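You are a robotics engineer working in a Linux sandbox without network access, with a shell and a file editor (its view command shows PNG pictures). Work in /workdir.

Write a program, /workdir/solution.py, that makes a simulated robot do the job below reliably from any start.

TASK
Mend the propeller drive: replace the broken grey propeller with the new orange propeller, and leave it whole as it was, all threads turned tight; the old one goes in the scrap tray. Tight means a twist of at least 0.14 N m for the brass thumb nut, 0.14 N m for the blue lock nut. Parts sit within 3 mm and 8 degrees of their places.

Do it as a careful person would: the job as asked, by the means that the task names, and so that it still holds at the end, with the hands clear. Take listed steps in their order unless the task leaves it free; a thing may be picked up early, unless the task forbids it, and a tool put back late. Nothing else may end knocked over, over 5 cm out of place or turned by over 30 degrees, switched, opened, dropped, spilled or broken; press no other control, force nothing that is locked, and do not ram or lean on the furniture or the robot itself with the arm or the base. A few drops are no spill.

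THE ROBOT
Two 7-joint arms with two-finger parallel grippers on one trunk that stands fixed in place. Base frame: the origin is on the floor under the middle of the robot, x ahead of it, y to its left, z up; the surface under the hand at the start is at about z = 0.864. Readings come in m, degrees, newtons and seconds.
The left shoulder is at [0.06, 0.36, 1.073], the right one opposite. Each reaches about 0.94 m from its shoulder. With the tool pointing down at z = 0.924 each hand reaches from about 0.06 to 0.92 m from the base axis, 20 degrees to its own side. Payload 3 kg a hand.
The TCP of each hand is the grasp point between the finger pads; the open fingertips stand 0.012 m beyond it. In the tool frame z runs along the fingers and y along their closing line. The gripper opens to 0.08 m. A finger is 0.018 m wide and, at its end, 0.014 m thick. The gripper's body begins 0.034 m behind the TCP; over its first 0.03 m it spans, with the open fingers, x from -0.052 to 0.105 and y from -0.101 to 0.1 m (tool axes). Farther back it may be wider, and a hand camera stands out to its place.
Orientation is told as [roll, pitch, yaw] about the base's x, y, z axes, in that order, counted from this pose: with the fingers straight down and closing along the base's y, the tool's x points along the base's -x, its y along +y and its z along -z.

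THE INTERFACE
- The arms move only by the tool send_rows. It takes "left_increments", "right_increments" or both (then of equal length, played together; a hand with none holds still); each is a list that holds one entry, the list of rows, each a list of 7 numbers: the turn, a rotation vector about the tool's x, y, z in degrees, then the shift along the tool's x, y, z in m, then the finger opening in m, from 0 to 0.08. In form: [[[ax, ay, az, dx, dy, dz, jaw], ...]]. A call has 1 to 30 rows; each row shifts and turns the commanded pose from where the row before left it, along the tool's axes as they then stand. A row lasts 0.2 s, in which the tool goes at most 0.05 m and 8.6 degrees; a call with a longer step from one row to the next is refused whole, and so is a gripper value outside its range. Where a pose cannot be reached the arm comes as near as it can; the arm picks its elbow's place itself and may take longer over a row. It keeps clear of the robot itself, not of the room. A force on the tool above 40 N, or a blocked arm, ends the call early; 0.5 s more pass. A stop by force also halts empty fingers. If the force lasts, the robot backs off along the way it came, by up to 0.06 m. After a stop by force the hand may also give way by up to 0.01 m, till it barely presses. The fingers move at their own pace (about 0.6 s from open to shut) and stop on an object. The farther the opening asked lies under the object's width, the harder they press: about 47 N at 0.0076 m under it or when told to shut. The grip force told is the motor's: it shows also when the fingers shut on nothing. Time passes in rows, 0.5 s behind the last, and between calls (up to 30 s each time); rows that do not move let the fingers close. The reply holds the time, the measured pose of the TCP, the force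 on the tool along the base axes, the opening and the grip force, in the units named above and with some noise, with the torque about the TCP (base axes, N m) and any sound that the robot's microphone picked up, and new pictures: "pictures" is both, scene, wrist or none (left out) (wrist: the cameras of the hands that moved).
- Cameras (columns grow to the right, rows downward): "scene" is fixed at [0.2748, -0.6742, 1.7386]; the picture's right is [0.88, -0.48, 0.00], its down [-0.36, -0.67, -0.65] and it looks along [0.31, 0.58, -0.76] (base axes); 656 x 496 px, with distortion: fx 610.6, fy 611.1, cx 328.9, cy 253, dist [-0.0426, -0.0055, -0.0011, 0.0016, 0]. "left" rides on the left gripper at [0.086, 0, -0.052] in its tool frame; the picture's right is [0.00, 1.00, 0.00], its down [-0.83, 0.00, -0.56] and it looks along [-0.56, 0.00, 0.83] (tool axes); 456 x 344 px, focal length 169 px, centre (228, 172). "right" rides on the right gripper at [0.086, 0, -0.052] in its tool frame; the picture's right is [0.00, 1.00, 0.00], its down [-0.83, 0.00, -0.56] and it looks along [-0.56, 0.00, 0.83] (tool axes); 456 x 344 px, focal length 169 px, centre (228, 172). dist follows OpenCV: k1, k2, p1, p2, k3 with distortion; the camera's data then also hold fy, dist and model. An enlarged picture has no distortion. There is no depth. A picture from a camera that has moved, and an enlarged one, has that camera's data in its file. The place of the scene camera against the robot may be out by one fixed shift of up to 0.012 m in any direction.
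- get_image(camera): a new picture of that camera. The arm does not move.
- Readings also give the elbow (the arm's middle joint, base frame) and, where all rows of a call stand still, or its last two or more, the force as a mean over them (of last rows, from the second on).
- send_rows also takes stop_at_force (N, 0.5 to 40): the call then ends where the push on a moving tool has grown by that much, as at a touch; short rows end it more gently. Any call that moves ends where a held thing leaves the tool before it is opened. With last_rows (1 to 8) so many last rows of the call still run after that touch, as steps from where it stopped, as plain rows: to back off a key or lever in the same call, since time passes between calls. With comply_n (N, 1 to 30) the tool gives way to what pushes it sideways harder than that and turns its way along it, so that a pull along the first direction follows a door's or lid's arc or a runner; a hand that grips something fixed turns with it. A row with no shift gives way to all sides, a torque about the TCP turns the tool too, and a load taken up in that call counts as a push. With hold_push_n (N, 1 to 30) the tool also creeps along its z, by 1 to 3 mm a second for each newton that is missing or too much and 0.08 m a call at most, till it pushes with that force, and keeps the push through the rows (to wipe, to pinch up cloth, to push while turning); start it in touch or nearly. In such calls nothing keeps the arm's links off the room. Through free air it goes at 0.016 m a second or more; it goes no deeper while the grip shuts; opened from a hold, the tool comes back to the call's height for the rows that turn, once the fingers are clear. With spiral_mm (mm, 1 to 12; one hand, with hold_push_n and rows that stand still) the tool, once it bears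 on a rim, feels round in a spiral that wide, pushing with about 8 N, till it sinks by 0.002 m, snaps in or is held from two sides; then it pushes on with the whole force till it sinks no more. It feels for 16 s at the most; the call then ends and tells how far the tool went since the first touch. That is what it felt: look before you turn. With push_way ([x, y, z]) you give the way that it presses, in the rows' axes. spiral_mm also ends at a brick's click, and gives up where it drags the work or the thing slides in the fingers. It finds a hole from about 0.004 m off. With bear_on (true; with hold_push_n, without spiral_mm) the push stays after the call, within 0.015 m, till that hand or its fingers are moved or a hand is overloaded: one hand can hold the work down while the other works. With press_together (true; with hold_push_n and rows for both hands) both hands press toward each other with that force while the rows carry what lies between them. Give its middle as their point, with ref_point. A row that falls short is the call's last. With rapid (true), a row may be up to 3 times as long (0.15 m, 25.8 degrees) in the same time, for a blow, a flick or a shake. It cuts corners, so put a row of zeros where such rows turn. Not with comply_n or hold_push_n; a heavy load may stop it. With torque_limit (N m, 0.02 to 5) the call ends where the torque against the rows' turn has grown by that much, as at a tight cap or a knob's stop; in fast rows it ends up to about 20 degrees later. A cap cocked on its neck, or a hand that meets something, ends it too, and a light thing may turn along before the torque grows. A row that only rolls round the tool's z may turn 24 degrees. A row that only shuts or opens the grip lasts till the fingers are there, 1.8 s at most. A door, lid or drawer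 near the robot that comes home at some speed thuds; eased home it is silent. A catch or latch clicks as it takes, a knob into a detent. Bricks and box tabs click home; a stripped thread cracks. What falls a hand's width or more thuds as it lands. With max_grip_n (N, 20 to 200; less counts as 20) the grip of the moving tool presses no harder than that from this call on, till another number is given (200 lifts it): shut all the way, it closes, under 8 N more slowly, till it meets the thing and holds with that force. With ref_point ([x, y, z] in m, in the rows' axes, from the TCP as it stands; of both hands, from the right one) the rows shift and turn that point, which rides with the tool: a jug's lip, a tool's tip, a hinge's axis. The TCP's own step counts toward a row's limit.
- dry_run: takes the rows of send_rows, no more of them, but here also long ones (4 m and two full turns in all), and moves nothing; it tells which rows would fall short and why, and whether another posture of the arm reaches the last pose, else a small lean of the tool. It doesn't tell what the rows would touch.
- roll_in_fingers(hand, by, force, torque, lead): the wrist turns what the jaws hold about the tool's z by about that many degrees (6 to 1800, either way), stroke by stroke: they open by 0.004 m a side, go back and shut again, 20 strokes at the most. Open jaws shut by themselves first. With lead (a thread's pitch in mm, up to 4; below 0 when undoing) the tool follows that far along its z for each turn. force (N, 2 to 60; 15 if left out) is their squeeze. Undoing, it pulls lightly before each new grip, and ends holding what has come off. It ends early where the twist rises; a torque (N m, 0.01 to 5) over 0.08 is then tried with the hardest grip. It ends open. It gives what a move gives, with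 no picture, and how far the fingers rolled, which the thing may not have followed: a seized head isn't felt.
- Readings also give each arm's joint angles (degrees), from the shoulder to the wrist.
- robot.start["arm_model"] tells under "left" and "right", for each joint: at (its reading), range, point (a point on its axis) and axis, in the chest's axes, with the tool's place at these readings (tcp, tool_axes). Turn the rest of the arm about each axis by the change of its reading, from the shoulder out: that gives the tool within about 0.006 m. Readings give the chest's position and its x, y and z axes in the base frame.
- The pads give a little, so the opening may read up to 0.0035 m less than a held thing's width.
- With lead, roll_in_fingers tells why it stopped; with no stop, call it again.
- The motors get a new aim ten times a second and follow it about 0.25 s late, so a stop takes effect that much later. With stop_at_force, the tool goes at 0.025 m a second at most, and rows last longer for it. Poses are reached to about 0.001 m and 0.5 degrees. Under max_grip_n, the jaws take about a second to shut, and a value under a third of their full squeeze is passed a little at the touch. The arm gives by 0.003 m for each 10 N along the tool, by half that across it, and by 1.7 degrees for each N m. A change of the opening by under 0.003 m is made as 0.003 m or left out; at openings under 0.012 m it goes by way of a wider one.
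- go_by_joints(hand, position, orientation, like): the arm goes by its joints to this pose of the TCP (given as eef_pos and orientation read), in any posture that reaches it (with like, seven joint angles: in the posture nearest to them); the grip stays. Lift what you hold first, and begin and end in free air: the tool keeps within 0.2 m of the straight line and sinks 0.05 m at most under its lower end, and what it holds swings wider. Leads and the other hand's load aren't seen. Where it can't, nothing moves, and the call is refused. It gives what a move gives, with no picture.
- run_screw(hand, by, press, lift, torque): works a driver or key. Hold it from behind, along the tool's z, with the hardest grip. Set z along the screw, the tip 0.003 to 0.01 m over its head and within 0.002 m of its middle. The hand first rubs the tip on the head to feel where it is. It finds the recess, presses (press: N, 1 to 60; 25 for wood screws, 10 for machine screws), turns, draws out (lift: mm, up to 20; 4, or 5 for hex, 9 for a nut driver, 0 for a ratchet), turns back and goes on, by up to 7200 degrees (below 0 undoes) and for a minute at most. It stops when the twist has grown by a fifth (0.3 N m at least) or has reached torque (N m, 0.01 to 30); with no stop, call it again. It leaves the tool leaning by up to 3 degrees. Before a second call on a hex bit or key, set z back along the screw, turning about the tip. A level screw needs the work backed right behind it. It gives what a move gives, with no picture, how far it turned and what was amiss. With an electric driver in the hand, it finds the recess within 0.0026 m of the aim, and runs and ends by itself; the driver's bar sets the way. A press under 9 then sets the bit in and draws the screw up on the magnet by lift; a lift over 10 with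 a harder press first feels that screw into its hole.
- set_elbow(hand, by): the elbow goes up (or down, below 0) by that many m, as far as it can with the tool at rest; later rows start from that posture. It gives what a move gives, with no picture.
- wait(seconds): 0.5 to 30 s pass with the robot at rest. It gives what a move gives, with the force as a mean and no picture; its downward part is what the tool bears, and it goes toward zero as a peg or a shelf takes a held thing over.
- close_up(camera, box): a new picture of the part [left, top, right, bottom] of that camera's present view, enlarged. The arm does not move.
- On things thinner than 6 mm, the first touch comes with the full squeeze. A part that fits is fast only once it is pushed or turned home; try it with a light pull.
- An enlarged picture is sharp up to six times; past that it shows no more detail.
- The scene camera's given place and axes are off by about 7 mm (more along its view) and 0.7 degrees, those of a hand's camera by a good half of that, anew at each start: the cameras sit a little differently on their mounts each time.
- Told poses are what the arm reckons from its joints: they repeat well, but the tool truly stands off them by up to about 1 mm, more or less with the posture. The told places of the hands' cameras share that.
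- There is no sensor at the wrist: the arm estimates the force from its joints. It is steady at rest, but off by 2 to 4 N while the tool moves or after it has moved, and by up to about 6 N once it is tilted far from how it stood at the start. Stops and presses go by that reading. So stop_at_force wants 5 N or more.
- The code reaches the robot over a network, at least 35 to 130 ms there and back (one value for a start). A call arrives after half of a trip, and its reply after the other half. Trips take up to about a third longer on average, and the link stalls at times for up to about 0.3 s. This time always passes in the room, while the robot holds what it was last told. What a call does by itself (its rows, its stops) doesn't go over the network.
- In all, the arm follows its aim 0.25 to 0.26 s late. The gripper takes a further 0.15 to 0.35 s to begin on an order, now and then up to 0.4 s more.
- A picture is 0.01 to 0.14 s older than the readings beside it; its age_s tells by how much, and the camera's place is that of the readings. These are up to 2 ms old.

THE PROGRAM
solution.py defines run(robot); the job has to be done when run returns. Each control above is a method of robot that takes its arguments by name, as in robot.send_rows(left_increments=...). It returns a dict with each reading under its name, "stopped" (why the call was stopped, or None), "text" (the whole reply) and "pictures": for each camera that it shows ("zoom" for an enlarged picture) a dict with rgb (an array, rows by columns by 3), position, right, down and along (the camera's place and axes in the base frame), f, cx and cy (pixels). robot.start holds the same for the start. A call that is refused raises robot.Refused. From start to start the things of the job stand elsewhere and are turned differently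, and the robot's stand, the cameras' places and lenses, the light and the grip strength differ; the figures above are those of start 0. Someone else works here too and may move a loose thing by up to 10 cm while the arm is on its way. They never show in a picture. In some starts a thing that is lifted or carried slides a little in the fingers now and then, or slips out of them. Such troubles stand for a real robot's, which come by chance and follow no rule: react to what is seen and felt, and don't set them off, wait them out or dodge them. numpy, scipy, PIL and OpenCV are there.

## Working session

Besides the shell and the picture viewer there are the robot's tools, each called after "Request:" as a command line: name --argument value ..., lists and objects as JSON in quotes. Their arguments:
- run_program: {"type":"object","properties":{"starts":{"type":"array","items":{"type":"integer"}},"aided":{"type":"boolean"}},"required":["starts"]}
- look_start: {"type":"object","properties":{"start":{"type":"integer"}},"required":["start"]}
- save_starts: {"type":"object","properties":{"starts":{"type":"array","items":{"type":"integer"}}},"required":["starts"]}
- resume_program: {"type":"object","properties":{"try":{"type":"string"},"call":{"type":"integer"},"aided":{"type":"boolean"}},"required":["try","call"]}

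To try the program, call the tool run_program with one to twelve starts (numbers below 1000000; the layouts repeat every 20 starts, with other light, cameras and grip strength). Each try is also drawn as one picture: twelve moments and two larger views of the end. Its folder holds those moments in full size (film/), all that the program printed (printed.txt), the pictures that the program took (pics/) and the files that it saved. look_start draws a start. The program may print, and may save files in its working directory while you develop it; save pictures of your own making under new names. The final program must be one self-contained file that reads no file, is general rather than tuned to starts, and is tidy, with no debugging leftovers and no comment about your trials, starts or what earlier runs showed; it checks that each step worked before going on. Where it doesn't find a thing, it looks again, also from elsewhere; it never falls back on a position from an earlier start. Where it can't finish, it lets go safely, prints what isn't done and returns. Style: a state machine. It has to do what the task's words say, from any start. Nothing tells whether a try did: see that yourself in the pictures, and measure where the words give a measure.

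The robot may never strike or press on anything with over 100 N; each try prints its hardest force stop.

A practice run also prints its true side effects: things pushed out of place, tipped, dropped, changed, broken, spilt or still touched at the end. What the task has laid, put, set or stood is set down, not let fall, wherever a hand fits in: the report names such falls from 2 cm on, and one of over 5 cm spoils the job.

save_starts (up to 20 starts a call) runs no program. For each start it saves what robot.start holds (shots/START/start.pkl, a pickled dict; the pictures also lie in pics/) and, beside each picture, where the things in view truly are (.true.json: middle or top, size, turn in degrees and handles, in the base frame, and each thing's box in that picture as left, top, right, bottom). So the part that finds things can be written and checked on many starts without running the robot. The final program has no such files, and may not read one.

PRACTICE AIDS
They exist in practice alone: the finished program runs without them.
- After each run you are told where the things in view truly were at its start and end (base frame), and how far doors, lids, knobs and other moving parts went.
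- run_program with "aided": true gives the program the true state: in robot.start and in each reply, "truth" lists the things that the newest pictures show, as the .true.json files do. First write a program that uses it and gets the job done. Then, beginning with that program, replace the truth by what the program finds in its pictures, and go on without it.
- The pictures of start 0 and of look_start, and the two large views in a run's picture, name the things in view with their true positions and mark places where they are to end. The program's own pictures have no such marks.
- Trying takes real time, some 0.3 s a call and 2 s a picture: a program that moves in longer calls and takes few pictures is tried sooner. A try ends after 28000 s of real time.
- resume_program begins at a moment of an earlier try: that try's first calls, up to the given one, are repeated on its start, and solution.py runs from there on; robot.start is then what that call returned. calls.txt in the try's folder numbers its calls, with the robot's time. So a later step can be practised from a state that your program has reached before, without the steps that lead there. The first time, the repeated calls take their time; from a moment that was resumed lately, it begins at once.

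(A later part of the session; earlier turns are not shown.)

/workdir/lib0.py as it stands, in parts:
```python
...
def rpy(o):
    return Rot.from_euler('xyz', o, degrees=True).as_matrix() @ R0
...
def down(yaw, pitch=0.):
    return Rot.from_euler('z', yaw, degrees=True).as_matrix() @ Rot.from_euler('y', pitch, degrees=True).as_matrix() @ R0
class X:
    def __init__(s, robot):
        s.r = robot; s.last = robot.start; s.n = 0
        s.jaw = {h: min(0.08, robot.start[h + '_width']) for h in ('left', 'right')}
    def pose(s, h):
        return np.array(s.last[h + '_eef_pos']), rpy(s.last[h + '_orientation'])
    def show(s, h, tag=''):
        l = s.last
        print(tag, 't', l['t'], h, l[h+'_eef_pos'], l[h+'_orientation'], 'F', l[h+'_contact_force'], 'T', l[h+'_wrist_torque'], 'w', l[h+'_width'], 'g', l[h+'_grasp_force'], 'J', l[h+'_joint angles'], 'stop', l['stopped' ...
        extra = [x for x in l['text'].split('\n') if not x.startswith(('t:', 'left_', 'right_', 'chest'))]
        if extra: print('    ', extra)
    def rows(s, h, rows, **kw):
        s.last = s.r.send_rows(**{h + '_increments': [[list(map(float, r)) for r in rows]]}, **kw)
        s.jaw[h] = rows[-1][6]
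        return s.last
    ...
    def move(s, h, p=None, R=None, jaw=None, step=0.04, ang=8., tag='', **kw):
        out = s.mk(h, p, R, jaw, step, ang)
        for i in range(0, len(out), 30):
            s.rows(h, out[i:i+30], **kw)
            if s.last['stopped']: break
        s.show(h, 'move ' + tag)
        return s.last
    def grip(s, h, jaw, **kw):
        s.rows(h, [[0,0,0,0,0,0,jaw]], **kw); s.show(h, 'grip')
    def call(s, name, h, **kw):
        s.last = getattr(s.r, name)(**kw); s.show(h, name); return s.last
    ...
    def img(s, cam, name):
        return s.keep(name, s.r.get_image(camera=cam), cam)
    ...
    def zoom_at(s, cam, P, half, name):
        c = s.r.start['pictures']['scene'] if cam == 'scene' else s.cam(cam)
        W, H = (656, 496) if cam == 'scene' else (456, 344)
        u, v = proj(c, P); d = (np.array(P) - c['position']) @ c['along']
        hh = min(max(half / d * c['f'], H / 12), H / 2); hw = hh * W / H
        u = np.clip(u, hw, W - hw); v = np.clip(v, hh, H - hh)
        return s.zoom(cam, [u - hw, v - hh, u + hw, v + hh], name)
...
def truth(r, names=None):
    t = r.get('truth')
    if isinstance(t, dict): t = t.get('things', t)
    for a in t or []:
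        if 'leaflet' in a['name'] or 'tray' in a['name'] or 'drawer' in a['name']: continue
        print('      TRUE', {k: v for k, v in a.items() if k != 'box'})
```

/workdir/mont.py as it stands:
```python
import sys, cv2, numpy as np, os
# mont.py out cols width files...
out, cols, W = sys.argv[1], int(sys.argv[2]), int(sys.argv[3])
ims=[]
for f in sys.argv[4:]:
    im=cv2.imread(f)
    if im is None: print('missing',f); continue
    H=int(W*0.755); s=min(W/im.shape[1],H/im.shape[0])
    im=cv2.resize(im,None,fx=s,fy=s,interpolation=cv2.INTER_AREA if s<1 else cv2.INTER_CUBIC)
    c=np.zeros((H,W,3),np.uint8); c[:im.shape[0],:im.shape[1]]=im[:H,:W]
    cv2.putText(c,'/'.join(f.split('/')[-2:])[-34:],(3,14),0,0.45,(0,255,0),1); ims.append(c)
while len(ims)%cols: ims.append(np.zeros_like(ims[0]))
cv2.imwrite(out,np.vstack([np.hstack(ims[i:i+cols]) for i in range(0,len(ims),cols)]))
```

View /workdir/tmp/m.png

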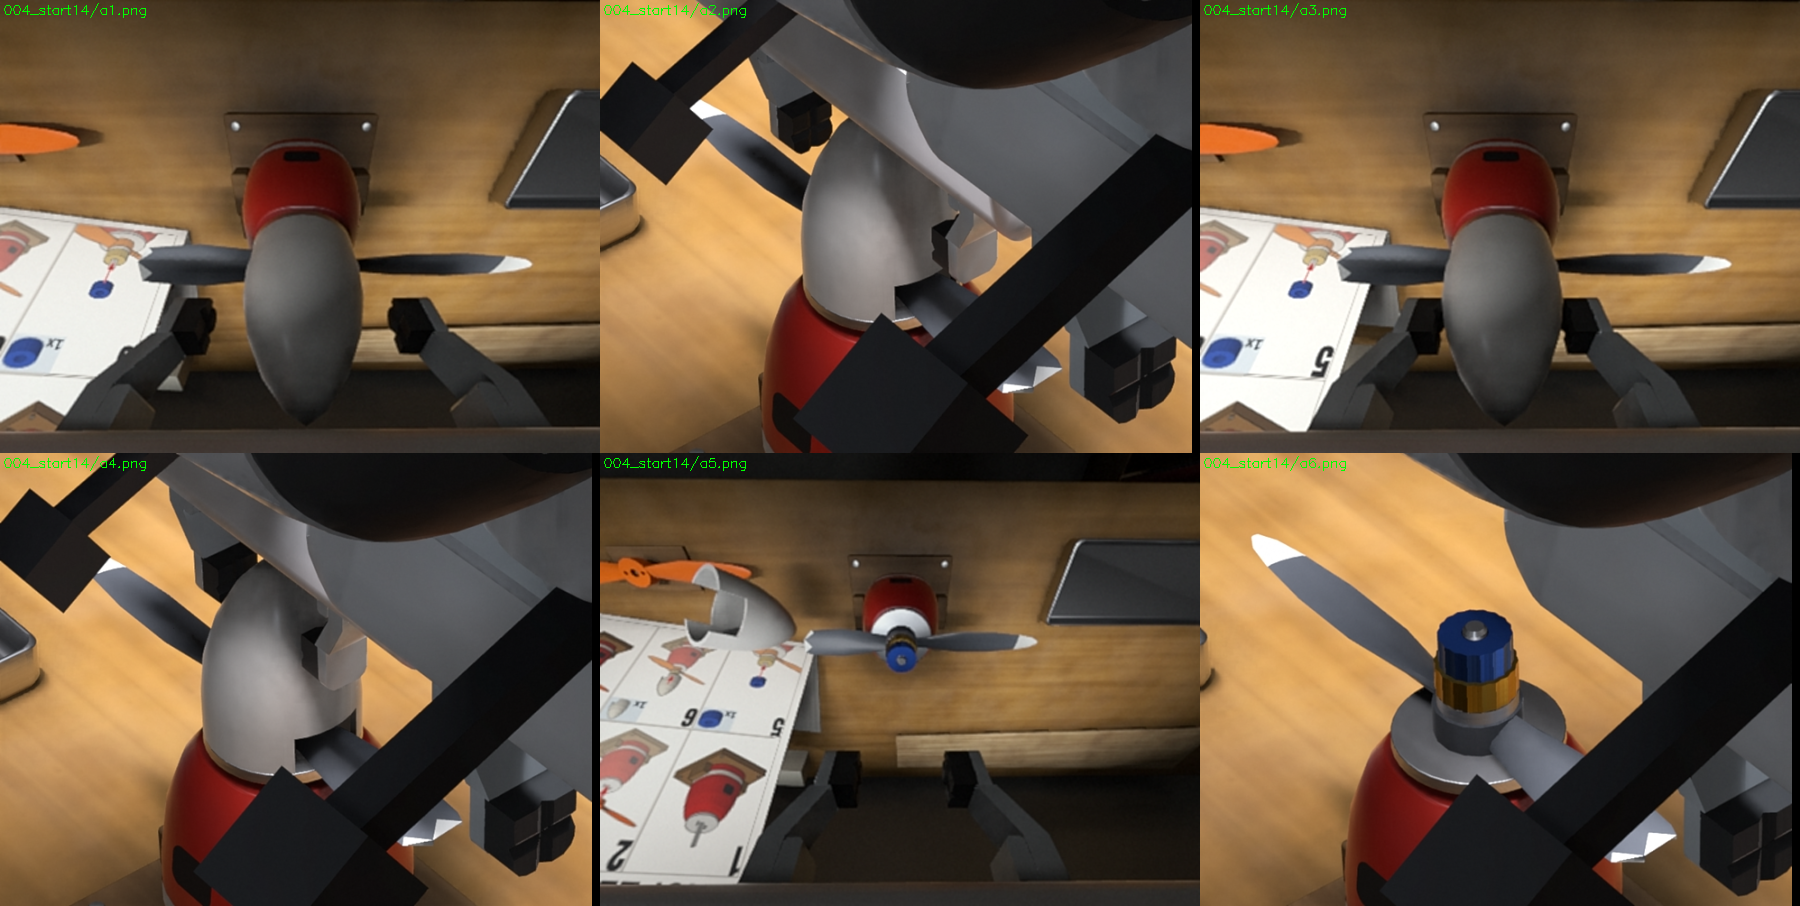

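```bash
cd /workdir; cat > tmp/prof.py <<'EOF'
import pickle,cv2,numpy as np,sys
sys.path.insert(0,'.')
from lib0 import *
d=pickle.load(open('runs/003_start14/drive_hand.pkl','rb')); c=d['pic']
print({k:v for k,v in c.items() if k!='rgb'})
im=c['rgb'].astype(int)
sat=(im.max(2)-im.min(2))/(im.max(2)+1)
m=((sat<0.15)&(im.max(2)>55)).astype(np.uint8)
m=cv2.morphologyEx(m,cv2.MORPH_OPEN,np.ones((3,3)))
cv2.imwrite('tmp/x.png',np.hstack([c['rgb'][:,:,::-1],np.dstack([m*255]*3)]))
for v in range(150,340,6):
    u=np.where(m[v,165:295])[0]
    if len(u):
        d=c['along']+c['down']*(v-c['cy'])/c['f']
        t=(0.675-c['position'][0])/d[0]
        print(v,u.min()+165,u.max()+165,'z',round(c['position'][2]+t*d[2],4),'w',round((u.max()-u.min()+1)/c['f']*t,4))
EOF
python3 tmp/prof.py
cat > e1.py <<'EOF'
def run(robot):
    x = X(robot)
    D = np.array([0.675, 0.02, 0.])
    x.move('right', [0.50, -0.35, 1.25], down(0, 0))
    x.move('left', D + [0, 0, 1.12], down(0))
    x.move('left', D + [0, 0, 1.03], down(0), step=0.02)
    x.move('left', D + [0, 0, 1.022], down(0), step=0.02)
    for i in range(14):
        x.rows('left', [[0, 0, 0, 0, 0, 0.0015, 0.08]]); x.show('left', 'dn')
        if x.last['left_contact_force'][2] > 4: break
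    x.rows('left', [[0, 0, 0, 0, 0, -0.0015, 0.08]]); x.show('left', 'up')
    x.img('left', 'a1')
    x.grip('left', 0.0)
    x.img('left', 'a3')
    for i in range(8):
        x.rows('left', [[0, 0, 0, 0, 0, -0.0015, 0]]); x.show('left', 'pull')
    x.zoom_at('scene', D + [0, 0, 1.0], 0.08, 'a4')
    x.move('left', D + [0, 0, 1.12], down(0), step=0.01)
    x.img('left', 'a5')
    truth(robot.get_image(camera='left'))
    x.call('wait', 'left', seconds=10)
    truth(robot.get_image(camera='left'))
EOF
sed -i "s/if not x.startswith(('t:', 'left_', 'right_', 'chest'))\]/if not x.startswith(('t:', 'left_', 'right_', 'chest', 'left joints allow', 'right joints allow'))]/" lib0.py
cat lib0.py e1.py > solution.py
```

```text
{'position': array([0.4632, 0.0204, 1.1286]), 'right': array([ 0.0041,  1.    , -0.0031]), 'down': array([ 6.569e-01, -4.000e-04,  7.540e-01]), 'along': array([ 0.754 , -0.0051, -0.6569]), 'f': 505.2, 'cx': 228.0, 'cy': 137.6, 'age_s': 0.022}
150 225 232 z 0.953 w 0.0044
156 199 258 z 0.9572 w 0.0323
162 190 268 z 0.9613 w 0.0422
168 183 274 z 0.9654 w 0.0486
174 175 276 z 0.9693 w 0.0534
180 177 277 z 0.9732 w 0.0523
186 165 281 z 0.977 w 0.06
192 165 281 z 0.9808 w 0.0595
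198 165 294 z 0.9844 w 0.0655
204 165 284 z 0.988 w 0.0599
210 165 285 z 0.9915 w 0.0598
216 171 285 z 0.995 w 0.0563
222 171 285 z 0.9984 w 0.0558
228 171 285 z 1.0018 w 0.0553
234 171 285 z 1.005 w 0.0548
240 171 286 z 1.0083 w 0.0548
246 173 285 z 1.0114 w 0.0529
252 174 283 z 1.0145 w 0.0511
258 175 282 z 1.0176 w 0.0497
264 177 280 z 1.0206 w 0.0475
270 178 279 z 1.0236 w 0.0462
276 180 277 z 1.0265 w 0.044
282 183 274 z 1.0293 w 0.041
288 186 271 z 1.0321 w 0.038
294 189 268 z 1.0349 w 0.035
300 192 265 z 1.0376 w 0.0321
306 196 262 z 1.0403 w 0.0289
312 201 256 z 1.043 w 0.0239
318 206 251 z 1.0455 w 0.0195
324 212 246 z 1.0481 w 0.0147
330 221 237 z 1.0506 w 0.0071
```

Request:
run_program --starts '[14]' --aided true

```text
start 14: the program ran to its end; ended at 33 s after 28 calls; force stops 0; side effects: spinner cone is still touched; picture: runs/005_start14/film.png
truly, at the start (base frame, m): new orange propeller middle [0.63, -0.28, 0.89], turned -90.0 degrees; spinner cone middle [0.675, 0.02, 1.013], turned -90.0 degrees; broken grey propeller middle [0.675, 0.038, 0.982], turned -90.0 degrees; scrap tray top [0.645, 0.36, 0.868], turned -90.0 degrees
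truly, at the end (base frame, m): new orange propeller middle [0.63, -0.28, 0.89], turned -90.0 degrees; propeller washer middle [0.675, 0.02, 0.991], turned -90.0 degrees; brass thumb nut middle [0.675, 0.02, 0.999], turned -90.0 degrees; blue lock nut middle [0.675, 0.02, 1.01], turned -90.0 degrees; spinner cone middle [0.675, 0.019, 1.117], turned -90.0 degrees; broken grey propeller middle [0.675, 0.038, 0.982], turned -90.0 degrees; scrap tray top [0.645, 0.36, 0.868], turned -90.0 degrees; propeller leaflet middle [0.792, -0.328, 0.997], turned -99.0 degrees; scrap tray middle [0.645, 0.36, 0.875], turned -90.0 degrees; upper right workbench drawer middle [0.732, -0.119, 0.72], slid to 0.0 (shut 0.0, open 0.3)
truly, parts that move: upper right workbench drawer slides from 0 (shut) to 300 (open) mm: 0 at the start, 0 to 0 on the way, 0 at the end; lower right workbench drawer slides from 0 (shut) to 300 (open) mm: 0 at the start, 0 to 0 on the way, 0 at the end
0.18, -0.23] w 0.0542 g 37.1 J [17.5, 30.5, 14.7, 83.3, -7.9, 67.0, 33.4] stop None
pull t 19.6 left [0.6752, 0.0204, 1.0263] [-0.3, -0.2, 0.2] F [-0.1, -0.1, -0.3] T [0.06, -0.18, -0.11] w 0.0542 g 37.0 J [17.5, 30.4, 14.7, 83.2, -7.8, 67.1, 33.4] stop None
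move  t 22.2 left [0.6751, 0.0193, 1.1207] [0.0, 0.1, 0.2] F [-0.6, 0.5, 1.1] T [-0.11, -0.04, -0.16] w 0.0542 g 37.1 J [18.4, 29.1, 14.8, 71.2, -7.2, 80.6, 32.8] stop None
      TRUE {'name': 'new orange propeller', 'centre': [0.63, -0.28, 0.89], 'size': [0.254, 0.029, 0.012], 'yaw': -90.0, 'tilt': 0, 'foot_top_z': [0.884, 0.896]}
      TRUE {'name': 'propeller washer', 'centre': [0.675, 0.02, 0.991], 'size': [0.027, 0.027, 0.005], 'yaw': -90.0, 'tilt': 0, 'foot_top_z': [0.988, 0.993]}
      TRUE {'name': 'brass thumb nut', 'centre': [0.675, 0.02, 0.999], 'size': [0.027, 0.027, 0.011], 'yaw': -90.0, 'tilt': 0, 'foot_top_z': [0.993, 1.004]}
      TRUE {'name': 'blue lock nut', 'centre': [0.675, 0.02, 1.01], 'size': [0.024, 0.024, 0.011], 'yaw': -90.0, 'tilt': 0, 'foot_top_z': [1.004, 1.015]}
      TRUE {'name': 'spinner cone', 'centre': [0.675, 0.019, 1.117], 'size': [0.058, 0.058, 0.074], 'yaw': -90.0, 'tilt': 0, 'foot_top_z': [1.08, 1.155]}
      TRUE {'name': 'broken grey propeller', 'centre': [0.675, 0.038, 0.982], 'size': [0.217, 0.029, 0.012], 'yaw': -90.0, 'tilt': 0, 'foot_top_z': [0.976, 0.988]}
wait t 32.9 left [0.6751, 0.0195, 1.1206] [0.0, 0.1, 0.2] F [-0.6, 0.5, 1.2] T [-0.14, -0.04, -0.16] w 0.0542 g 36.6 J [18.4, 29.1, 14.8, 71.3, -7.2, 80.6, 32.8] stop None
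      TRUE {'name': 'new orange propeller', 'centre': [0.63, -0.28, 0.89], 'size': [0.254, 0.029, 0.012], 'yaw': -90.0, 'tilt': 0, 'foot_top_z': [0.884, 0.896]}
      TRUE {'name': 'propeller washer', 'centre': [0.675, 0.02, 0.991], 'size': [0.027, 0.027, 0.005], 'yaw': -90.0, 'tilt': 0, 'foot_top_z': [0.988, 0.993]}
      TRUE {'name': 'brass thumb nut', 'centre': [0.675, 0.02, 0.999], 'size': [0.027, 0.027, 0.011], 'yaw': -90.0, 'tilt': 0, 'foot_top_z': [0.993, 1.004]}
      TRUE {'name': 'blue lock nut', 'centre': [0.675, 0.02, 1.01], 'size': [0.024, 0.024, 0.011], 'yaw': -90.0, 'tilt': 0, 'foot_top_z': [1.004, 1.015]}
      TRUE {'name': 'spinner cone', 'centre': [0.675, 0.019, 1.117], 'size': [0.058, 0.058, 0.074], 'yaw': -90.0, 'tilt': 0, 'foot_top_z': [1.08, 1.155]}
      TRUE {'name': 'broken grey propeller', 'centre': [0.675, 0.038, 0.982], 'size': [0.217, 0.029, 0.012], 'yaw': -90.0, 'tilt': 0, 'foot_top_z': [0.976, 0.988]}
```

```bash
cd /workdir; cut -c1-150 runs/005_start14/printed.txt | grep -v TRUE; cat runs/005_start14/calls.txt | tail -8;  python3 mont.py tmp/m.png 3 600 runs/005_start14/a[345].png
```

```text
move  t 1.8 right [0.4997, -0.35, 1.2493] [0.2, 0.1, 0.0] F [1.3, 1.5, -1.3] T [-0.28, 0.23, -0.13] w 0.08 g 0.0 J [11.3, -21.3, -8.1, 114.5, -2.8, 86
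move  t 3.9 left [0.6746, 0.02, 1.1203] [0.2, 0.0, -0.1] F [-0.6, 0.3, 0.8] T [-0.1, -0.02, -0.14] w 0.08 g 0.1 J [18.0, 29.0, 15.4, 71.6, -7.6, 80.4,
move  t 5.5 left [0.6756, 0.0197, 1.0292] [0.1, -0.1, -0.1] F [0.3, 0.3, 0.9] T [0.05, -0.04, -0.13] w 0.08 g 0.1 J [17.6, 30.6, 14.7, 82.4, -8.1, 67.
move  t 6.2 left [0.6747, 0.0199, 1.023] [-0.2, 0.1, 0.2] F [-0.8, 0.1, 0.3] T [-0.24, -0.16, -0.13] w 0.08 g 0.1 J [17.4, 30.7, 14.7, 83.3, -7.9, 67.
dn t 7.0 left [0.6748, 0.0201, 1.0205] [-0.2, 0.1, 0.2] F [-0.3, 0.7, 0.6] T [-0.08, -0.31, -0.13] w 0.08 g 0.0 J [17.4, 30.8, 14.7, 83.4, -7.9, 66.8,
dn t 7.8 left [0.6749, 0.02, 1.0193] [-0.2, 0.1, 0.2] F [0.6, 0.4, 0.2] T [-0.04, -0.09, -0.1] w 0.08 g 0.1 J [17.5, 30.8, 14.7, 83.5, -7.9, 66.6, 33.
dn t 8.5 left [0.6749, 0.0199, 1.0178] [-0.2, 0.1, 0.2] F [0.0, 0.0, 0.1] T [-0.05, -0.03, -0.04] w 0.08 g 0.1 J [17.5, 30.9, 14.7, 83.6, -7.9, 66.5, 
dn t 9.3 left [0.6748, 0.0199, 1.0167] [-0.2, 0.1, 0.2] F [-0.3, 0.0, 0.5] T [-0.1, 0.03, 0.07] w 0.08 g 0.1 J [17.5, 31.0, 14.6, 83.7, -8.0, 66.3, 33
dn t 10.0 left [0.6749, 0.0199, 1.0166] [-0.2, 0.0, 0.2] F [-0.4, 0.2, 3.4] T [-0.07, 0.01, 0.06] w 0.08 g 0.1 J [17.5, 31.0, 14.6, 83.8, -8.0, 66.2, 
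dn t 10.8 left [0.6749, 0.0198, 1.0166] [-0.3, -0.1, 0.2] F [-0.9, 0.5, 5.1] T [-0.09, -0.01, 0.07] w 0.08 g 0.0 J [17.5, 30.9, 14.6, 83.9, -8.0, 66.1
up t 11.5 left [0.6749, 0.0198, 1.0166] [-0.2, 0.0, 0.2] F [-1.0, 0.6, 3.7] T [-0.08, 0.02, 0.08] w 0.08 g 0.0 J [17.5, 30.9, 14.6, 83.8, -8.0, 66.1, 
grip t 13.5 left [0.6749, 0.0201, 1.0165] [-0.3, -0.2, 0.2] F [-0.3, -0.3, 3.6] T [0.0, 0.11, 0.2] w 0.0542 g 36.8 J [17.4, 30.8, 14.6, 84.0, -8.0, 65
pull t 14.3 left [0.6749, 0.0201, 1.0166] [-0.3, -0.2, 0.2] F [0.3, -0.8, 0.6] T [0.0, 0.05, 0.2] w 0.0542 g 37.2 J [17.4, 30.8, 14.6, 84.1, -8.0, 65.
pull t 15.1 left [0.6749, 0.0201, 1.0166] [-0.3, -0.2, 0.2] F [0.0, -0.8, -2.2] T [-0.01, 0.05, 0.21] w 0.0542 g 37.3 J [17.5, 30.8, 14.6, 84.1, -8.0,
pull t 15.8 left [0.675, 0.0201, 1.0166] [-0.2, -0.1, 0.2] F [0.2, -1.0, -7.1] T [-0.02, 0.06, 0.18] w 0.0542 g 37.3 J [17.5, 30.8, 14.6, 84.1, -8.0, 
pull t 16.6 left [0.6756, 0.0199, 1.0211] [-0.3, -0.2, 0.2] F [-0.5, 0.1, -0.4] T [-0.15, -0.03, -0.07] w 0.0542 g 37.2 J [17.5, 30.6, 14.6, 83.7, -7.
     ['heard: pop']
pull t 17.3 left [0.6754, 0.0201, 1.022] [-0.3, -0.2, 0.2] F [-1.1, 0.8, 0.4] T [-0.09, -0.27, -0.11] w 0.0542 g 37.1 J [17.5, 30.6, 14.6, 83.6, -7.9,
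pull t 18.1 left [0.6753, 0.0201, 1.0242] [-0.3, -0.2, 0.2] F [-0.6, -0.1, -0.1] T [0.0, -0.25, -0.2] w 0.0542 g 36.5 J [17.5, 30.5, 14.7, 83.4, -7.9,
pull t 18.8 left [0.6754, 0.02, 1.0253] [-0.3, -0.2, 0.2] F [-0.4, 0.0, -0.6] T [0.04, -0.18, -0.23] w 0.0542 g 37.1 J [17.5, 30.5, 14.7, 83.3, -7.9, 
pull t 19.6 left [0.6752, 0.0204, 1.0263] [-0.3, -0.2, 0.2] F [-0.1, -0.1, -0.3] T [0.06, -0.18, -0.11] w 0.0542 g 37.0 J [17.5, 30.4, 14.7, 83.2, -7.
move  t 22.2 left [0.6751, 0.0193, 1.1207] [0.0, 0.1, 0.2] F [-0.6, 0.5, 1.1] T [-0.11, -0.04, -0.16] w 0.0542 g 37.1 J [18.4, 29.1, 14.8, 71.2, -7.2,
wait t 32.9 left [0.6751, 0.0195, 1.1206] [0.0, 0.1, 0.2] F [-0.6, 0.5, 1.2] T [-0.14, -0.04, -0.16] w 0.0542 g 36.6 J [18.4, 29.1, 14.8, 71.3, -7.2, 
21 18.8 s send_rows
22 19.6 s send_rows
23 19.6 s close_up
24 22.2 s send_rows
25 22.3 s get_image
26 22.3 s get_image
27 32.9 s wait
28 32.9 s get_image
```

View /workdir/tmp/m.png

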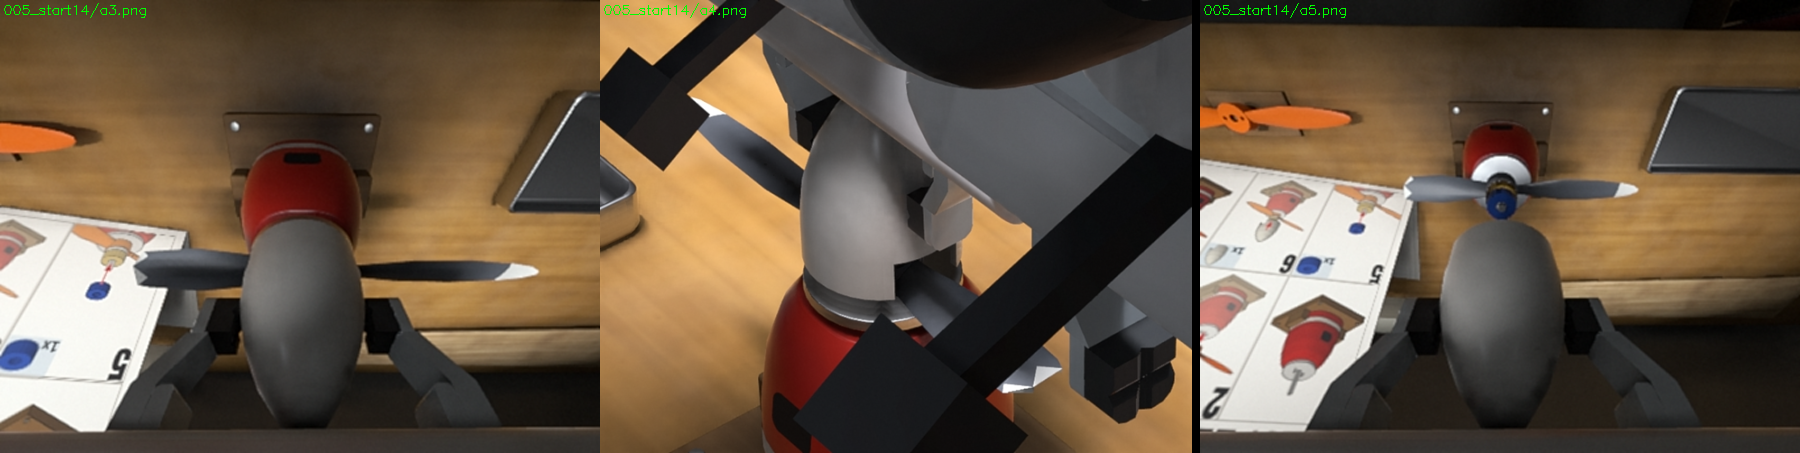

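```bash
cd /workdir; python3 - <<'EOF'
s=open('lib0.py').read()
s=s.replace("""        s.jaw = {h: min(0.08, robot.start[h + '_width']) for h in ('left', 'right')}
    def pose(s, h):
        return np.array(s.last[h + '_eef_pos']), rpy(s.last[h + '_orientation'])""","""        s.jaw = {h: (0. if robot.start[h + '_grasp_force'] > 5 else min(0.08, robot.start[h + '_width'])) for h in ('left', 'right')}
    def pose(s, h):
        return np.array(s.last[h + '_eef_pos']), rpy(s.last[h + '_orientation'])
    def fine(s, h, p, R, n=3, tol=0.0003):
        for i in range(n):
            p0, Rc = s.pose(h)
            if np.linalg.norm(p0 - p) < tol and np.degrees(Rot.from_matrix(Rc.T @ R).magnitude()) < 0.4: break
            s.move(h, p, R, tag='fine')""")
open('lib0.py','w').write(s)
EOF
cat > e1.py <<'EOF'
def run(robot):
    x = X(robot)
    D = np.array([0.675, 0.02, 0.])
    x.move('left', [0.75, 0.45, 1.12], down(0))
    x.img('left', 'a0')
    x.move('left', [0.75, 0.45, 0.915], down(0), step=0.03)
    x.move('left', [0.75, 0.45, 0.895], down(0), step=0.002, stop_at_force=5)
    x.grip('left', 0.08)
    x.move('left', [0.75, 0.45, 1.10], down(0))
    x.img('left', 'a1')
    x.move('left', D + [0, 0, 1.10], down(0), jaw=0.04)
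    x.move('left', D + [0, 0, 1.05], down(0), step=0.02)
    x.zoom_at('left', D + [0, 0, 1.0], 0.03, 'a2')
    x.move('left', D + [0, 0, 1.0175], down(0), step=0.01)
    x.fine('left', D + [0, 0, 1.0175], down(0))
    x.zoom_at('left', D + [0, 0, 1.005], 0.03, 'a3')
    x.grip('left', 0.0)
    x.zoom_at('left', D + [0, 0, 1.005], 0.03, 'a4')
    for i in range(5):
        x.rows('left', [[0, 0, -4, 0, 0, 0, 0]] * (1 if i < 3 else 6)); x.show('left', 'turn')
        truth(robot.get_image(camera='left'))
    x.img('left', 'a5')
EOF
cat lib0.py e1.py > solution.py
```

```text
(no output)
```

Request:
resume_program --try "005_start14" --call 24 --aided true

```text
start 14: the program ran to its end; ended at 47 s after 28 calls; force stops 0; side effects: lock nut is still touched; picture: runs/006_start14/film.png
truly, at the start (base frame, m): new orange propeller middle [0.63, -0.28, 0.89], turned -90.0 degrees; spinner cone middle [0.675, 0.02, 1.013], turned -90.0 degrees; broken grey propeller middle [0.675, 0.038, 0.982], turned -90.0 degrees; scrap tray top [0.645, 0.36, 0.868], turned -90.0 degrees
truly, at the end (base frame, m): new orange propeller middle [0.63, -0.28, 0.89], turned -90.0 degrees; propeller washer middle [0.675, 0.02, 0.991], turned -90.0 degrees; brass thumb nut middle [0.675, 0.02, 0.999], turned -89.0 degrees; blue lock nut middle [0.675, 0.02, 1.01], turned -44.0 degrees; spinner cone middle [0.75, 0.449, 0.901], turned -90.0 degrees; broken grey propeller middle [0.675, 0.038, 0.982], turned -90.0 degrees; scrap tray top [0.645, 0.36, 0.868], turned -90.0 degrees; upper right workbench drawer middle [0.732, -0.119, 0.72], slid to 0.0 (shut 0.0, open 0.3); propeller leaflet middle [0.792, -0.328, 0.997], turned -99.0 degrees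; scrap tray middle [0.645, 0.36, 0.875], turned -90.0 degrees; lower right workbench drawer middle [0.732, -0.119, 0.626], slid to 0.0 (shut 0.0, open 0.3); balsa sheet middle [0.966, 0.32, 0.872], turned -88.0 degrees
truly, parts that move: upper right workbench drawer slides from 0 (shut) to 300 (open) mm: 0 at the start, 0 to 0 on the way, 0 at the end; lower right workbench drawer slides from 0 (shut) to 300 (open) mm: 0 at the start, 0 to 0 on the way, 0 at the end; upper left workbench drawer slides from 0 (shut) to 300 (open) mm: 0 at the start, 0 to 0 on the way, 0 at the end; lower left workbench drawer slides from 0 (shut) to 300 (open) mm: 0 at the start, 0 to 0 on the way, 0 at the end
75] [-0.1, -0.1, 36.3] F [0.8, 1.3, -0.5] T [-0.17, 0.1, -0.1] w 0.0226 g 36.8 J [23.8, 30.3, 6.6, 83.8, -3.7, 66.0, 67.3] stop None
      TRUE {'name': 'new orange propeller', 'centre': [0.63, -0.28, 0.89], 'size': [0.254, 0.029, 0.012], 'yaw': -90.0, 'tilt': 0, 'foot_top_z': [0.884, 0.896]}
      TRUE {'name': 'propeller washer', 'centre': [0.675, 0.02, 0.991], 'size': [0.027, 0.027, 0.005], 'yaw': -90.0, 'tilt': 0, 'foot_top_z': [0.988, 0.993]}
      TRUE {'name': 'brass thumb nut', 'centre': [0.675, 0.02, 0.999], 'size': [0.027, 0.027, 0.011], 'yaw': -89.0, 'tilt': 0, 'foot_top_z': [0.993, 1.004]}
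      TRUE {'name': 'blue lock nut', 'centre': [0.675, 0.02, 1.01], 'size': [0.024, 0.024, 0.011], 'yaw': -68.0, 'tilt': 0, 'foot_top_z': [1.005, 1.016]}
      TRUE {'name': 'spinner cone', 'centre': [0.75, 0.449, 0.901], 'size': [0.058, 0.058, 0.074], 'yaw': -90.0, 'tilt': 0, 'foot_top_z': [0.864, 0.938]}
      TRUE {'name': 'broken grey propeller', 'centre': [0.675, 0.038, 0.982], 'size': [0.217, 0.029, 0.012], 'yaw': -90.0, 'tilt': 0, 'foot_top_z': [0.976, 0.988]}
      TRUE {'name': 'balsa sheet', 'centre': [0.966, 0.32, 0.872], 'size': [0.61, 0.1, 0.003], 'yaw': -88.0, 'tilt': 0, 'foot_top_z': [0.87, 0.874]}
turn t 46.9 left [0.6749, 0.0201, 1.0176] [-0.2, -0.1, 60.2] F [1.0, 2.1, 2.4] T [-0.08, -0.11, -0.29] w 0.0226 g 37.5 J [26.7, 30.1, 2.9, 83.9, -1.7, 65.9, 90.1] stop None
      TRUE {'name': 'new orange propeller', 'centre': [0.63, -0.28, 0.89], 'size': [0.254, 0.029, 0.012], 'yaw': -90.0, 'tilt': 0, 'foot_top_z': [0.884, 0.896]}
      TRUE {'name': 'propeller washer', 'centre': [0.675, 0.02, 0.991], 'size': [0.027, 0.027, 0.005], 'yaw': -90.0, 'tilt': 0, 'foot_top_z': [0.988, 0.993]}
      TRUE {'name': 'brass thumb nut', 'centre': [0.675, 0.02, 0.999], 'size': [0.027, 0.027, 0.011], 'yaw': -89.0, 'tilt': 0, 'foot_top_z': [0.993, 1.004]}
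      TRUE {'name': 'blue lock nut', 'centre': [0.675, 0.02, 1.01], 'size': [0.024, 0.024, 0.011], 'yaw': -44.0, 'tilt': 0, 'foot_top_z': [1.005, 1.016]}
      TRUE {'name': 'spinner cone', 'centre': [0.75, 0.449, 0.901], 'size': [0.058, 0.058, 0.074], 'yaw': -90.0, 'tilt': 0, 'foot_top_z': [0.864, 0.938]}
      TRUE {'name': 'broken grey propeller', 'centre': [0.675, 0.038, 0.982], 'size': [0.217, 0.029, 0.012], 'yaw': -90.0, 'tilt': 0, 'foot_top_z': [0.976, 0.988]}
      TRUE {'name': 'balsa sheet', 'centre': [0.966, 0.32, 0.872], 'size': [0.61, 0.1, 0.003], 'yaw': -88.0, 'tilt': 0, 'foot_top_z': [0.87, 0.874]}
```

```bash
cd /workdir; grep -v -E "orange|washer|cone|grey|balsa|brass" runs/006_start14/printed.txt | cut -c1-175; tail -14 runs/006_start14/calls.txt;  python3 mont.py tmp/m.png 3 600 runs/006_start14/a[0-5].png
```

```text
move  t 25.0 left [0.7518, 0.4498, 1.1194] [0.0, 0.2, 0.2] F [-0.5, -0.6, 1.0] T [0.08, -0.15, -0.23] w 0.0542 g 37.1 J [-9.7, 27.2, 3.1, 73.5, -1.5, 79.6, -6.5] stop None
move  t 27.0 left [0.7502, 0.4496, 0.9162] [0.1, 0.0, -0.3] F [0.2, -0.8, -0.2] T [0.12, -0.06, -0.17] w 0.0542 g 37.1 J [-9.5, 35.3, 2.5, 91.0, -2.0, 53.8, -6.6] stop None
move  t 29.2 left [0.7498, 0.4497, 0.9045] [0.1, 0.2, -0.3] F [-0.9, -0.8, 0.9] T [0.02, -0.11, -0.06] w 0.0542 g 37.0 J [-9.5, 36.2, 2.5, 91.3, -2.0, 52.8, -6.6] stop stopped
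     ["stopped in row 8 (left hand): the force on the tool changed by as much as was asked; the commanded pose now lies on the row's line, as far along as the tool got"]
grip t 30.4 left [0.7498, 0.4497, 0.9044] [0.1, 0.2, -0.3] F [-0.8, -1.0, 0.4] T [0.05, -0.07, -0.07] w 0.08 g 0.0 J [-9.5, 36.2, 2.5, 91.3, -2.0, 52.8, -6.6] stop None
move  t 31.9 left [0.7492, 0.4498, 1.0999] [0.1, -0.1, 0.2] F [-1.3, 0.0, 0.8] T [0.08, -0.16, -0.15] w 0.08 g 0.1 J [-9.3, 26.2, 2.5, 77.8, -1.2, 75.8, -6.5] stop None
move  t 34.8 left [0.6743, 0.0199, 1.1021] [-0.1, 0.0, 0.0] F [-0.6, -0.4, -1.2] T [0.09, -0.04, -0.21] w 0.04 g 0.0 J [19.5, 28.6, 12.9, 74.6, -6.2, 77.5, 32.2] stop None
move  t 35.9 left [0.6746, 0.0202, 1.0497] [-0.2, 0.1, -0.1] F [-1.4, 0.8, 0.0] T [-0.16, 0.01, -0.08] w 0.04 g 0.1 J [19.1, 29.4, 12.7, 80.9, -6.4, 70.3, 32.2] stop None
move  t 37.3 left [0.675, 0.0201, 1.0172] [0.2, -0.2, -0.2] F [-0.5, -0.4, 0.6] T [0.07, 0.04, 0.01] w 0.04 g 0.1 J [19.4, 30.8, 12.3, 83.7, -7.2, 66.3, 32.7] stop None
move fine t 38.1 left [0.6753, 0.0204, 1.0177] [-0.1, 0.1, 0.3] F [0.3, 0.2, 1.2] T [-0.08, -0.08, -0.01] w 0.04 g 0.1 J [19.2, 30.8, 12.3, 83.6, -6.7, 66.4, 32.9] stop None
move fine t 38.9 left [0.6751, 0.02, 1.018] [0.0, 0.0, -0.4] F [0.1, 0.0, 0.5] T [-0.19, -0.03, -0.24] w 0.04 g 0.0 J [19.2, 30.7, 12.4, 83.6, -6.9, 66.3, 32.4] stop None
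move fine t 39.6 left [0.675, 0.0201, 1.0167] [0.0, 0.0, 0.2] F [-0.1, 0.0, 1.2] T [0.1, -0.06, -0.11] w 0.04 g 0.0 J [19.3, 30.8, 12.3, 83.7, -6.8, 66.2, 32.9] stop None
grip t 40.8 left [0.675, 0.0202, 1.0171] [0.0, 0.0, 0.2] F [0.0, 0.4, 1.4] T [0.01, 0.05, -0.13] w 0.0232 g 37.2 J [19.3, 30.8, 12.3, 83.7, -6.9, 66.3, 32.9] stop None
turn t 41.6 left [0.6753, 0.0202, 1.0172] [0.0, -0.1, 3.6] F [-0.3, 0.7, 0.0] T [-0.03, 0.01, -0.48] w 0.0232 g 36.7 J [19.8, 30.7, 11.7, 83.7, -6.6, 66.2, 36.1] stop None
      TRUE {'name': 'blue lock nut', 'centre': [0.675, 0.02, 1.01], 'size': [0.024, 0.024, 0.011], 'yaw': -87.0, 'tilt': 0, 'foot_top_z': [1.005, 1.016]}
turn t 42.4 left [0.6757, 0.0202, 1.0173] [-0.1, -0.1, 7.9] F [1.4, -0.1, 0.8] T [-0.05, 0.02, -0.21] w 0.0232 g 36.8 J [20.3, 30.6, 11.1, 83.7, -6.2, 66.2, 40.2] stop None
      TRUE {'name': 'blue lock nut', 'centre': [0.675, 0.02, 1.01], 'size': [0.024, 0.024, 0.011], 'yaw': -85.0, 'tilt': 0, 'foot_top_z': [1.005, 1.016]}
turn t 43.2 left [0.6763, 0.0202, 1.0173] [-0.1, -0.1, 11.7] F [2.8, 1.9, 0.5] T [-0.12, -0.1, -0.37] w 0.0229 g 37.0 J [20.7, 30.6, 10.5, 83.6, -5.9, 66.1, 43.8] stop None
      TRUE {'name': 'blue lock nut', 'centre': [0.675, 0.02, 1.01], 'size': [0.024, 0.024, 0.011], 'yaw': -85.0, 'tilt': 0, 'foot_top_z': [1.005, 1.016]}
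turn t 45.0 left [0.6749, 0.0201, 1.0175] [-0.1, -0.1, 36.3] F [0.8, 1.3, -0.5] T [-0.17, 0.1, -0.1] w 0.0226 g 36.8 J [23.8, 30.3, 6.6, 83.8, -3.7, 66.0, 67.3] stop None
      TRUE {'name': 'blue lock nut', 'centre': [0.675, 0.02, 1.01], 'size': [0.024, 0.024, 0.011], 'yaw': -68.0, 'tilt': 0, 'foot_top_z': [1.005, 1.016]}
turn t 46.9 left [0.6749, 0.0201, 1.0176] [-0.2, -0.1, 60.2] F [1.0, 2.1, 2.4] T [-0.08, -0.11, -0.29] w 0.0226 g 37.5 J [26.7, 30.1, 2.9, 83.9, -1.7, 65.9, 90.1] stop None
      TRUE {'name': 'blue lock nut', 'centre': [0.675, 0.02, 1.01], 'size': [0.024, 0.024, 0.011], 'yaw': -44.0, 'tilt': 0, 'foot_top_z': [1.005, 1.016]}
39 39.6 s close_up
40 40.8 s send_rows
41 40.9 s close_up
42 41.6 s send_rows
43 41.7 s get_image
44 42.4 s send_rows
45 42.5 s get_image
46 43.2 s send_rows
47 43.3 s get_image
48 45.0 s send_rows
49 45.1 s get_image
50 46.9 s send_rows
51 46.9 s get_image
52 47.0 s get_image
```

View /workdir/tmp/m.png

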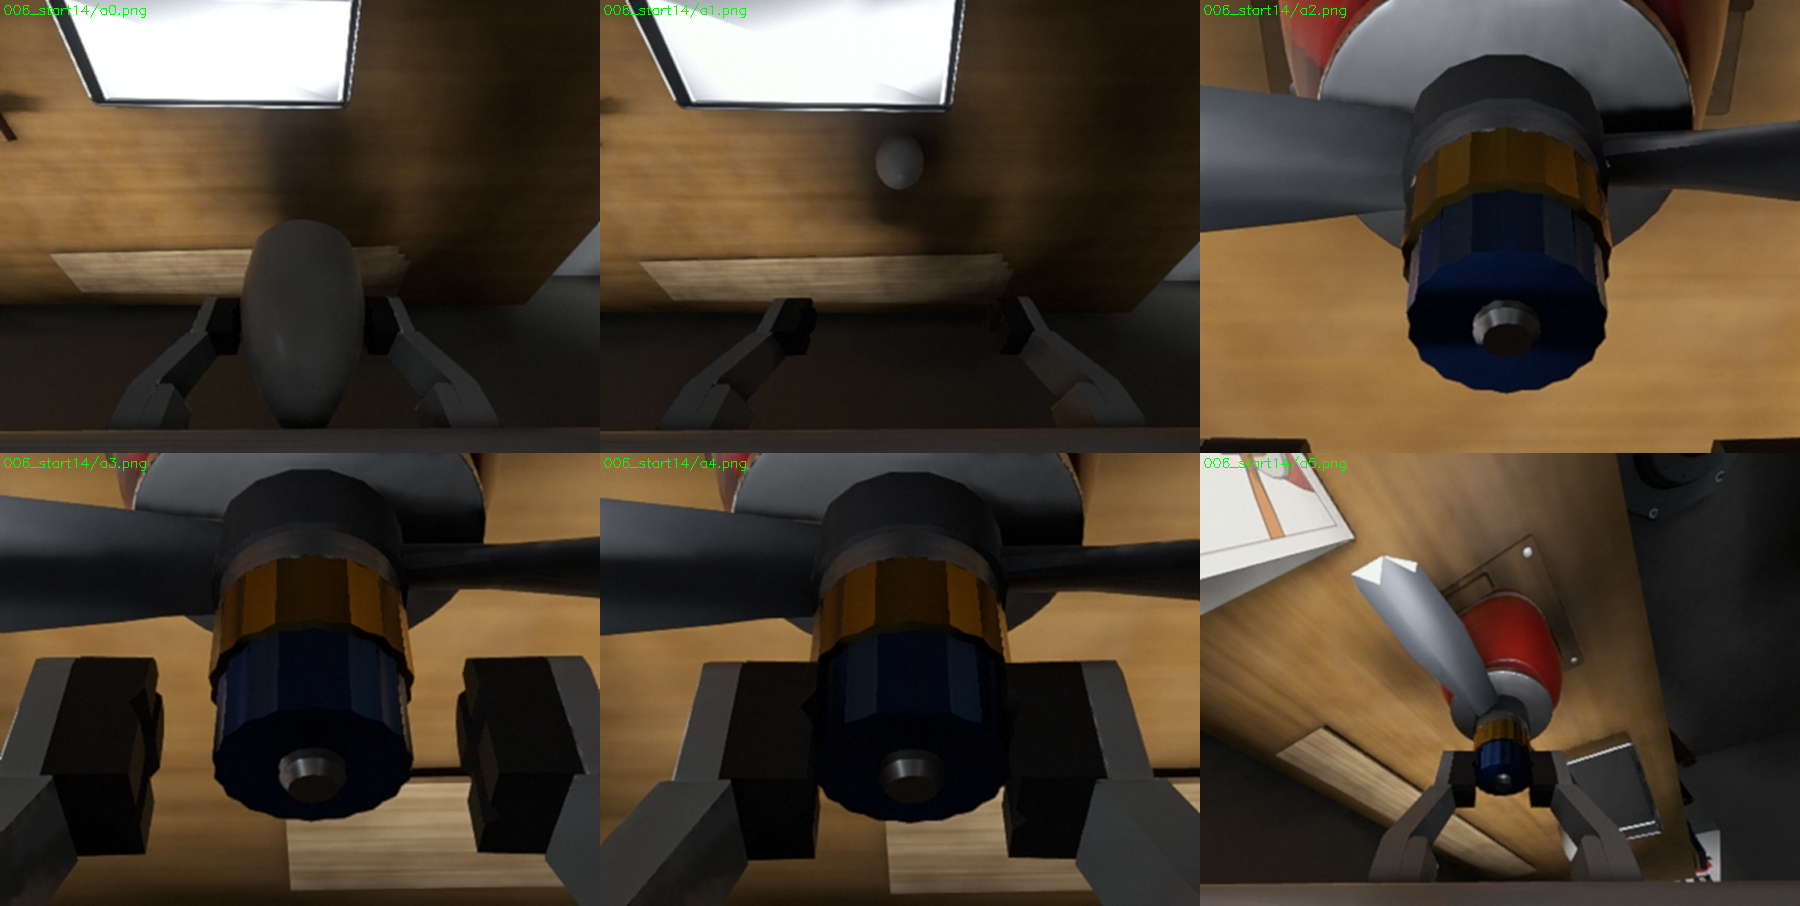

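```bash
cd /workdir; cat >> lib0.py <<'EOF'
def tr(robot, cam, *names):
    t = robot.get_image(camera=cam).get('truth')
    if isinstance(t, dict): t = t.get('things', t)
    for a in t or []:
        if any(n in a['name'] for n in names):
            print('      TRUE', a['name'], a.get('centre'), 'yaw', a.get('yaw'), 'tilt', a.get('tilt'), a.get('foot_top_z'))
EOF
cat > e1.py <<'EOF'
def run(robot):
    x = X(robot)
    D = np.array([0.675, 0.02, 0.])
    for i in range(8):
        x.call('roll_in_fingers', 'left', hand='left', by=-360, force=20, lead=-1.5)
        tr(robot, 'left', 'blue', 'brass')
        x.zoom_at('left', x.pose('left')[0] - [0, 0, 0.012], 0.03, 'a%d' % i)
        if x.last['left_grasp_force'] > 5: break
EOF
cat lib0.py e1.py > solution.py
```

```text
(no output)
```

Request:
resume_program --try "006_start14" --call 39 --aided true

```text
start 14: the program ran to its end; ended at 280 s after 21 calls; force stops 0; side effects: lock nut is still touched; picture: runs/007_start14/film.png
truly, at the start (base frame, m): new orange propeller middle [0.63, -0.28, 0.89], turned -90.0 degrees; spinner cone middle [0.675, 0.02, 1.013], turned -90.0 degrees; broken grey propeller middle [0.675, 0.038, 0.982], turned -90.0 degrees; scrap tray top [0.645, 0.36, 0.868], turned -90.0 degrees
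truly, at the end (base frame, m): new orange propeller middle [0.63, -0.28, 0.89], turned -90.0 degrees; propeller washer middle [0.675, 0.02, 0.991], turned -90.0 degrees; brass thumb nut middle [0.675, 0.02, 0.999], turned -90.0 degrees; blue lock nut middle [0.675, 0.02, 1.022], turned -64.0 degrees; spinner cone middle [0.75, 0.449, 0.901], turned -90.0 degrees; broken grey propeller middle [0.675, 0.038, 0.982], turned -90.0 degrees; scrap tray top [0.645, 0.36, 0.868], turned -90.0 degrees; upper right workbench drawer middle [0.732, -0.119, 0.72], slid to 0.0 (shut 0.0, open 0.3); propeller leaflet middle [0.792, -0.328, 0.997], turned -99.0 degrees; scrap tray middle [0.645, 0.36, 0.875], turned -90.0 degrees; lower right workbench drawer middle [0.732, -0.119, 0.626], slid to 0.0 (shut 0.0, open 0.3); balsa sheet middle [0.966, 0.32, 0.872], turned -88.0 degrees
truly, parts that move: upper right workbench drawer slides from 0 (shut) to 300 (open) mm: 0 at the start, 0 to 0 on the way, 0 at the end; upper left workbench drawer slides from 0 (shut) to 300 (open) mm: 0 at the start, 0 to 0 on the way, 0 at the end; lower left workbench drawer slides from 0 (shut) to 300 (open) mm: 0 at the start, 0 to 0 on the way, 0 at the end; lower right workbench drawer slides from 0 (shut) to 300 (open) mm: 0 at the start, 0 to 0 on the way, 0 at the end
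UE blue lock nut [0.675, 0.02, 1.011] yaw 163.0 tilt 0 [1.005, 1.016]
roll_in_fingers t 122.8 left [0.6752, 0.0202, 1.0202] [0.4, 0.0, -59.8] F [-0.9, -0.1, -1.1] T [-0.05, 0.11, -0.26] w 0.036 g 0.0 J [16.1, 30.9, 16.6, 83.6, -9.6, 66.6, -25.6] stop None
     ['fingers rolled: -360.0', 'strokes: 4']
      TRUE brass thumb nut [0.675, 0.02, 0.999] yaw -90.0 tilt 0 [0.993, 1.004]
      TRUE blue lock nut [0.675, 0.02, 1.012] yaw 164.0 tilt 0 [1.007, 1.018]
roll_in_fingers t 159.8 left [0.6747, 0.0206, 1.0219] [0.6, 0.0, -59.8] F [-0.4, 0.0, -0.8] T [0.06, -0.04, 0.01] w 0.036 g 0.0 J [16.7, 30.5, 15.7, 83.8, -9.2, 66.5, -25.7] stop None
     ['fingers rolled: -360.0', 'strokes: 4']
      TRUE brass thumb nut [0.675, 0.02, 0.999] yaw -90.0 tilt 0 [0.993, 1.004]
      TRUE blue lock nut [0.675, 0.02, 1.013] yaw 165.0 tilt 0 [1.008, 1.019]
roll_in_fingers t 196.8 left [0.6751, 0.02, 1.0234] [0.9, -0.3, -59.8] F [-0.8, -0.6, 0.5] T [-0.14, -0.1, 0.01] w 0.036 g 0.0 J [17.1, 30.3, 15.3, 84.0, -9.1, 66.1, -25.8] stop None
     ['fingers rolled: -360.0', 'strokes: 4']
      TRUE brass thumb nut [0.675, 0.02, 0.999] yaw -90.0 tilt 0 [0.993, 1.004]
      TRUE blue lock nut [0.675, 0.02, 1.015] yaw 165.0 tilt 0 [1.009, 1.02]
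roll_in_fingers t 234.1 left [0.6751, 0.0199, 1.0248] [1.1, -0.3, -59.5] F [-0.3, 0.0, -0.7] T [0.13, -0.01, 0.07] w 0.036 g 0.0 J [17.4, 30.2, 15.0, 84.0, -9.1, 66.2, -25.5] stop None
     ['fingers rolled: -360.0', 'strokes: 4']
      TRUE brass thumb nut [0.675, 0.02, 0.999] yaw -90.0 tilt 0 [0.993, 1.004]
      TRUE blue lock nut [0.675, 0.02, 1.016] yaw 165.0 tilt 0 [1.01, 1.021]
roll_in_fingers t 271.2 left [0.6752, 0.0199, 1.0269] [1.6, -0.3, -59.3] F [-1.5, 0.3, 1.3] T [-0.32, -0.12, -0.17] w 0.036 g 0.0 J [17.6, 29.9, 14.8, 84.1, -9.3, 66.1, -25.1] stop None
     ['fingers rolled: -360.0', 'strokes: 4']
      TRUE brass thumb nut [0.675, 0.02, 0.999] yaw -90.0 tilt 0 [0.993, 1.004]
      TRUE blue lock nut [0.675, 0.02, 1.017] yaw 166.0 tilt 0 [1.012, 1.023]
roll_in_fingers t 280.3 left [0.6747, 0.0202, 1.0323] [-1.3, -1.0, 71.1] F [-0.8, 0.6, -0.8] T [-0.27, -0.05, -0.06] w 0.0229 g 17.8 J [32.9, 28.8, -4.7, 84.0, 1.1, 66.1, 99.5] stop it has come off its thread and is still held
     ['fingers rolled: -130.0', 'strokes: 2', 'stopped: it has come off its thread and is still held']
      TRUE brass thumb nut [0.675, 0.02, 0.999] yaw -90.0 tilt 0 [0.993, 1.004]
      TRUE blue lock nut [0.675, 0.02, 1.022] yaw -64.0 tilt 1 [1.017, 1.028]
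```

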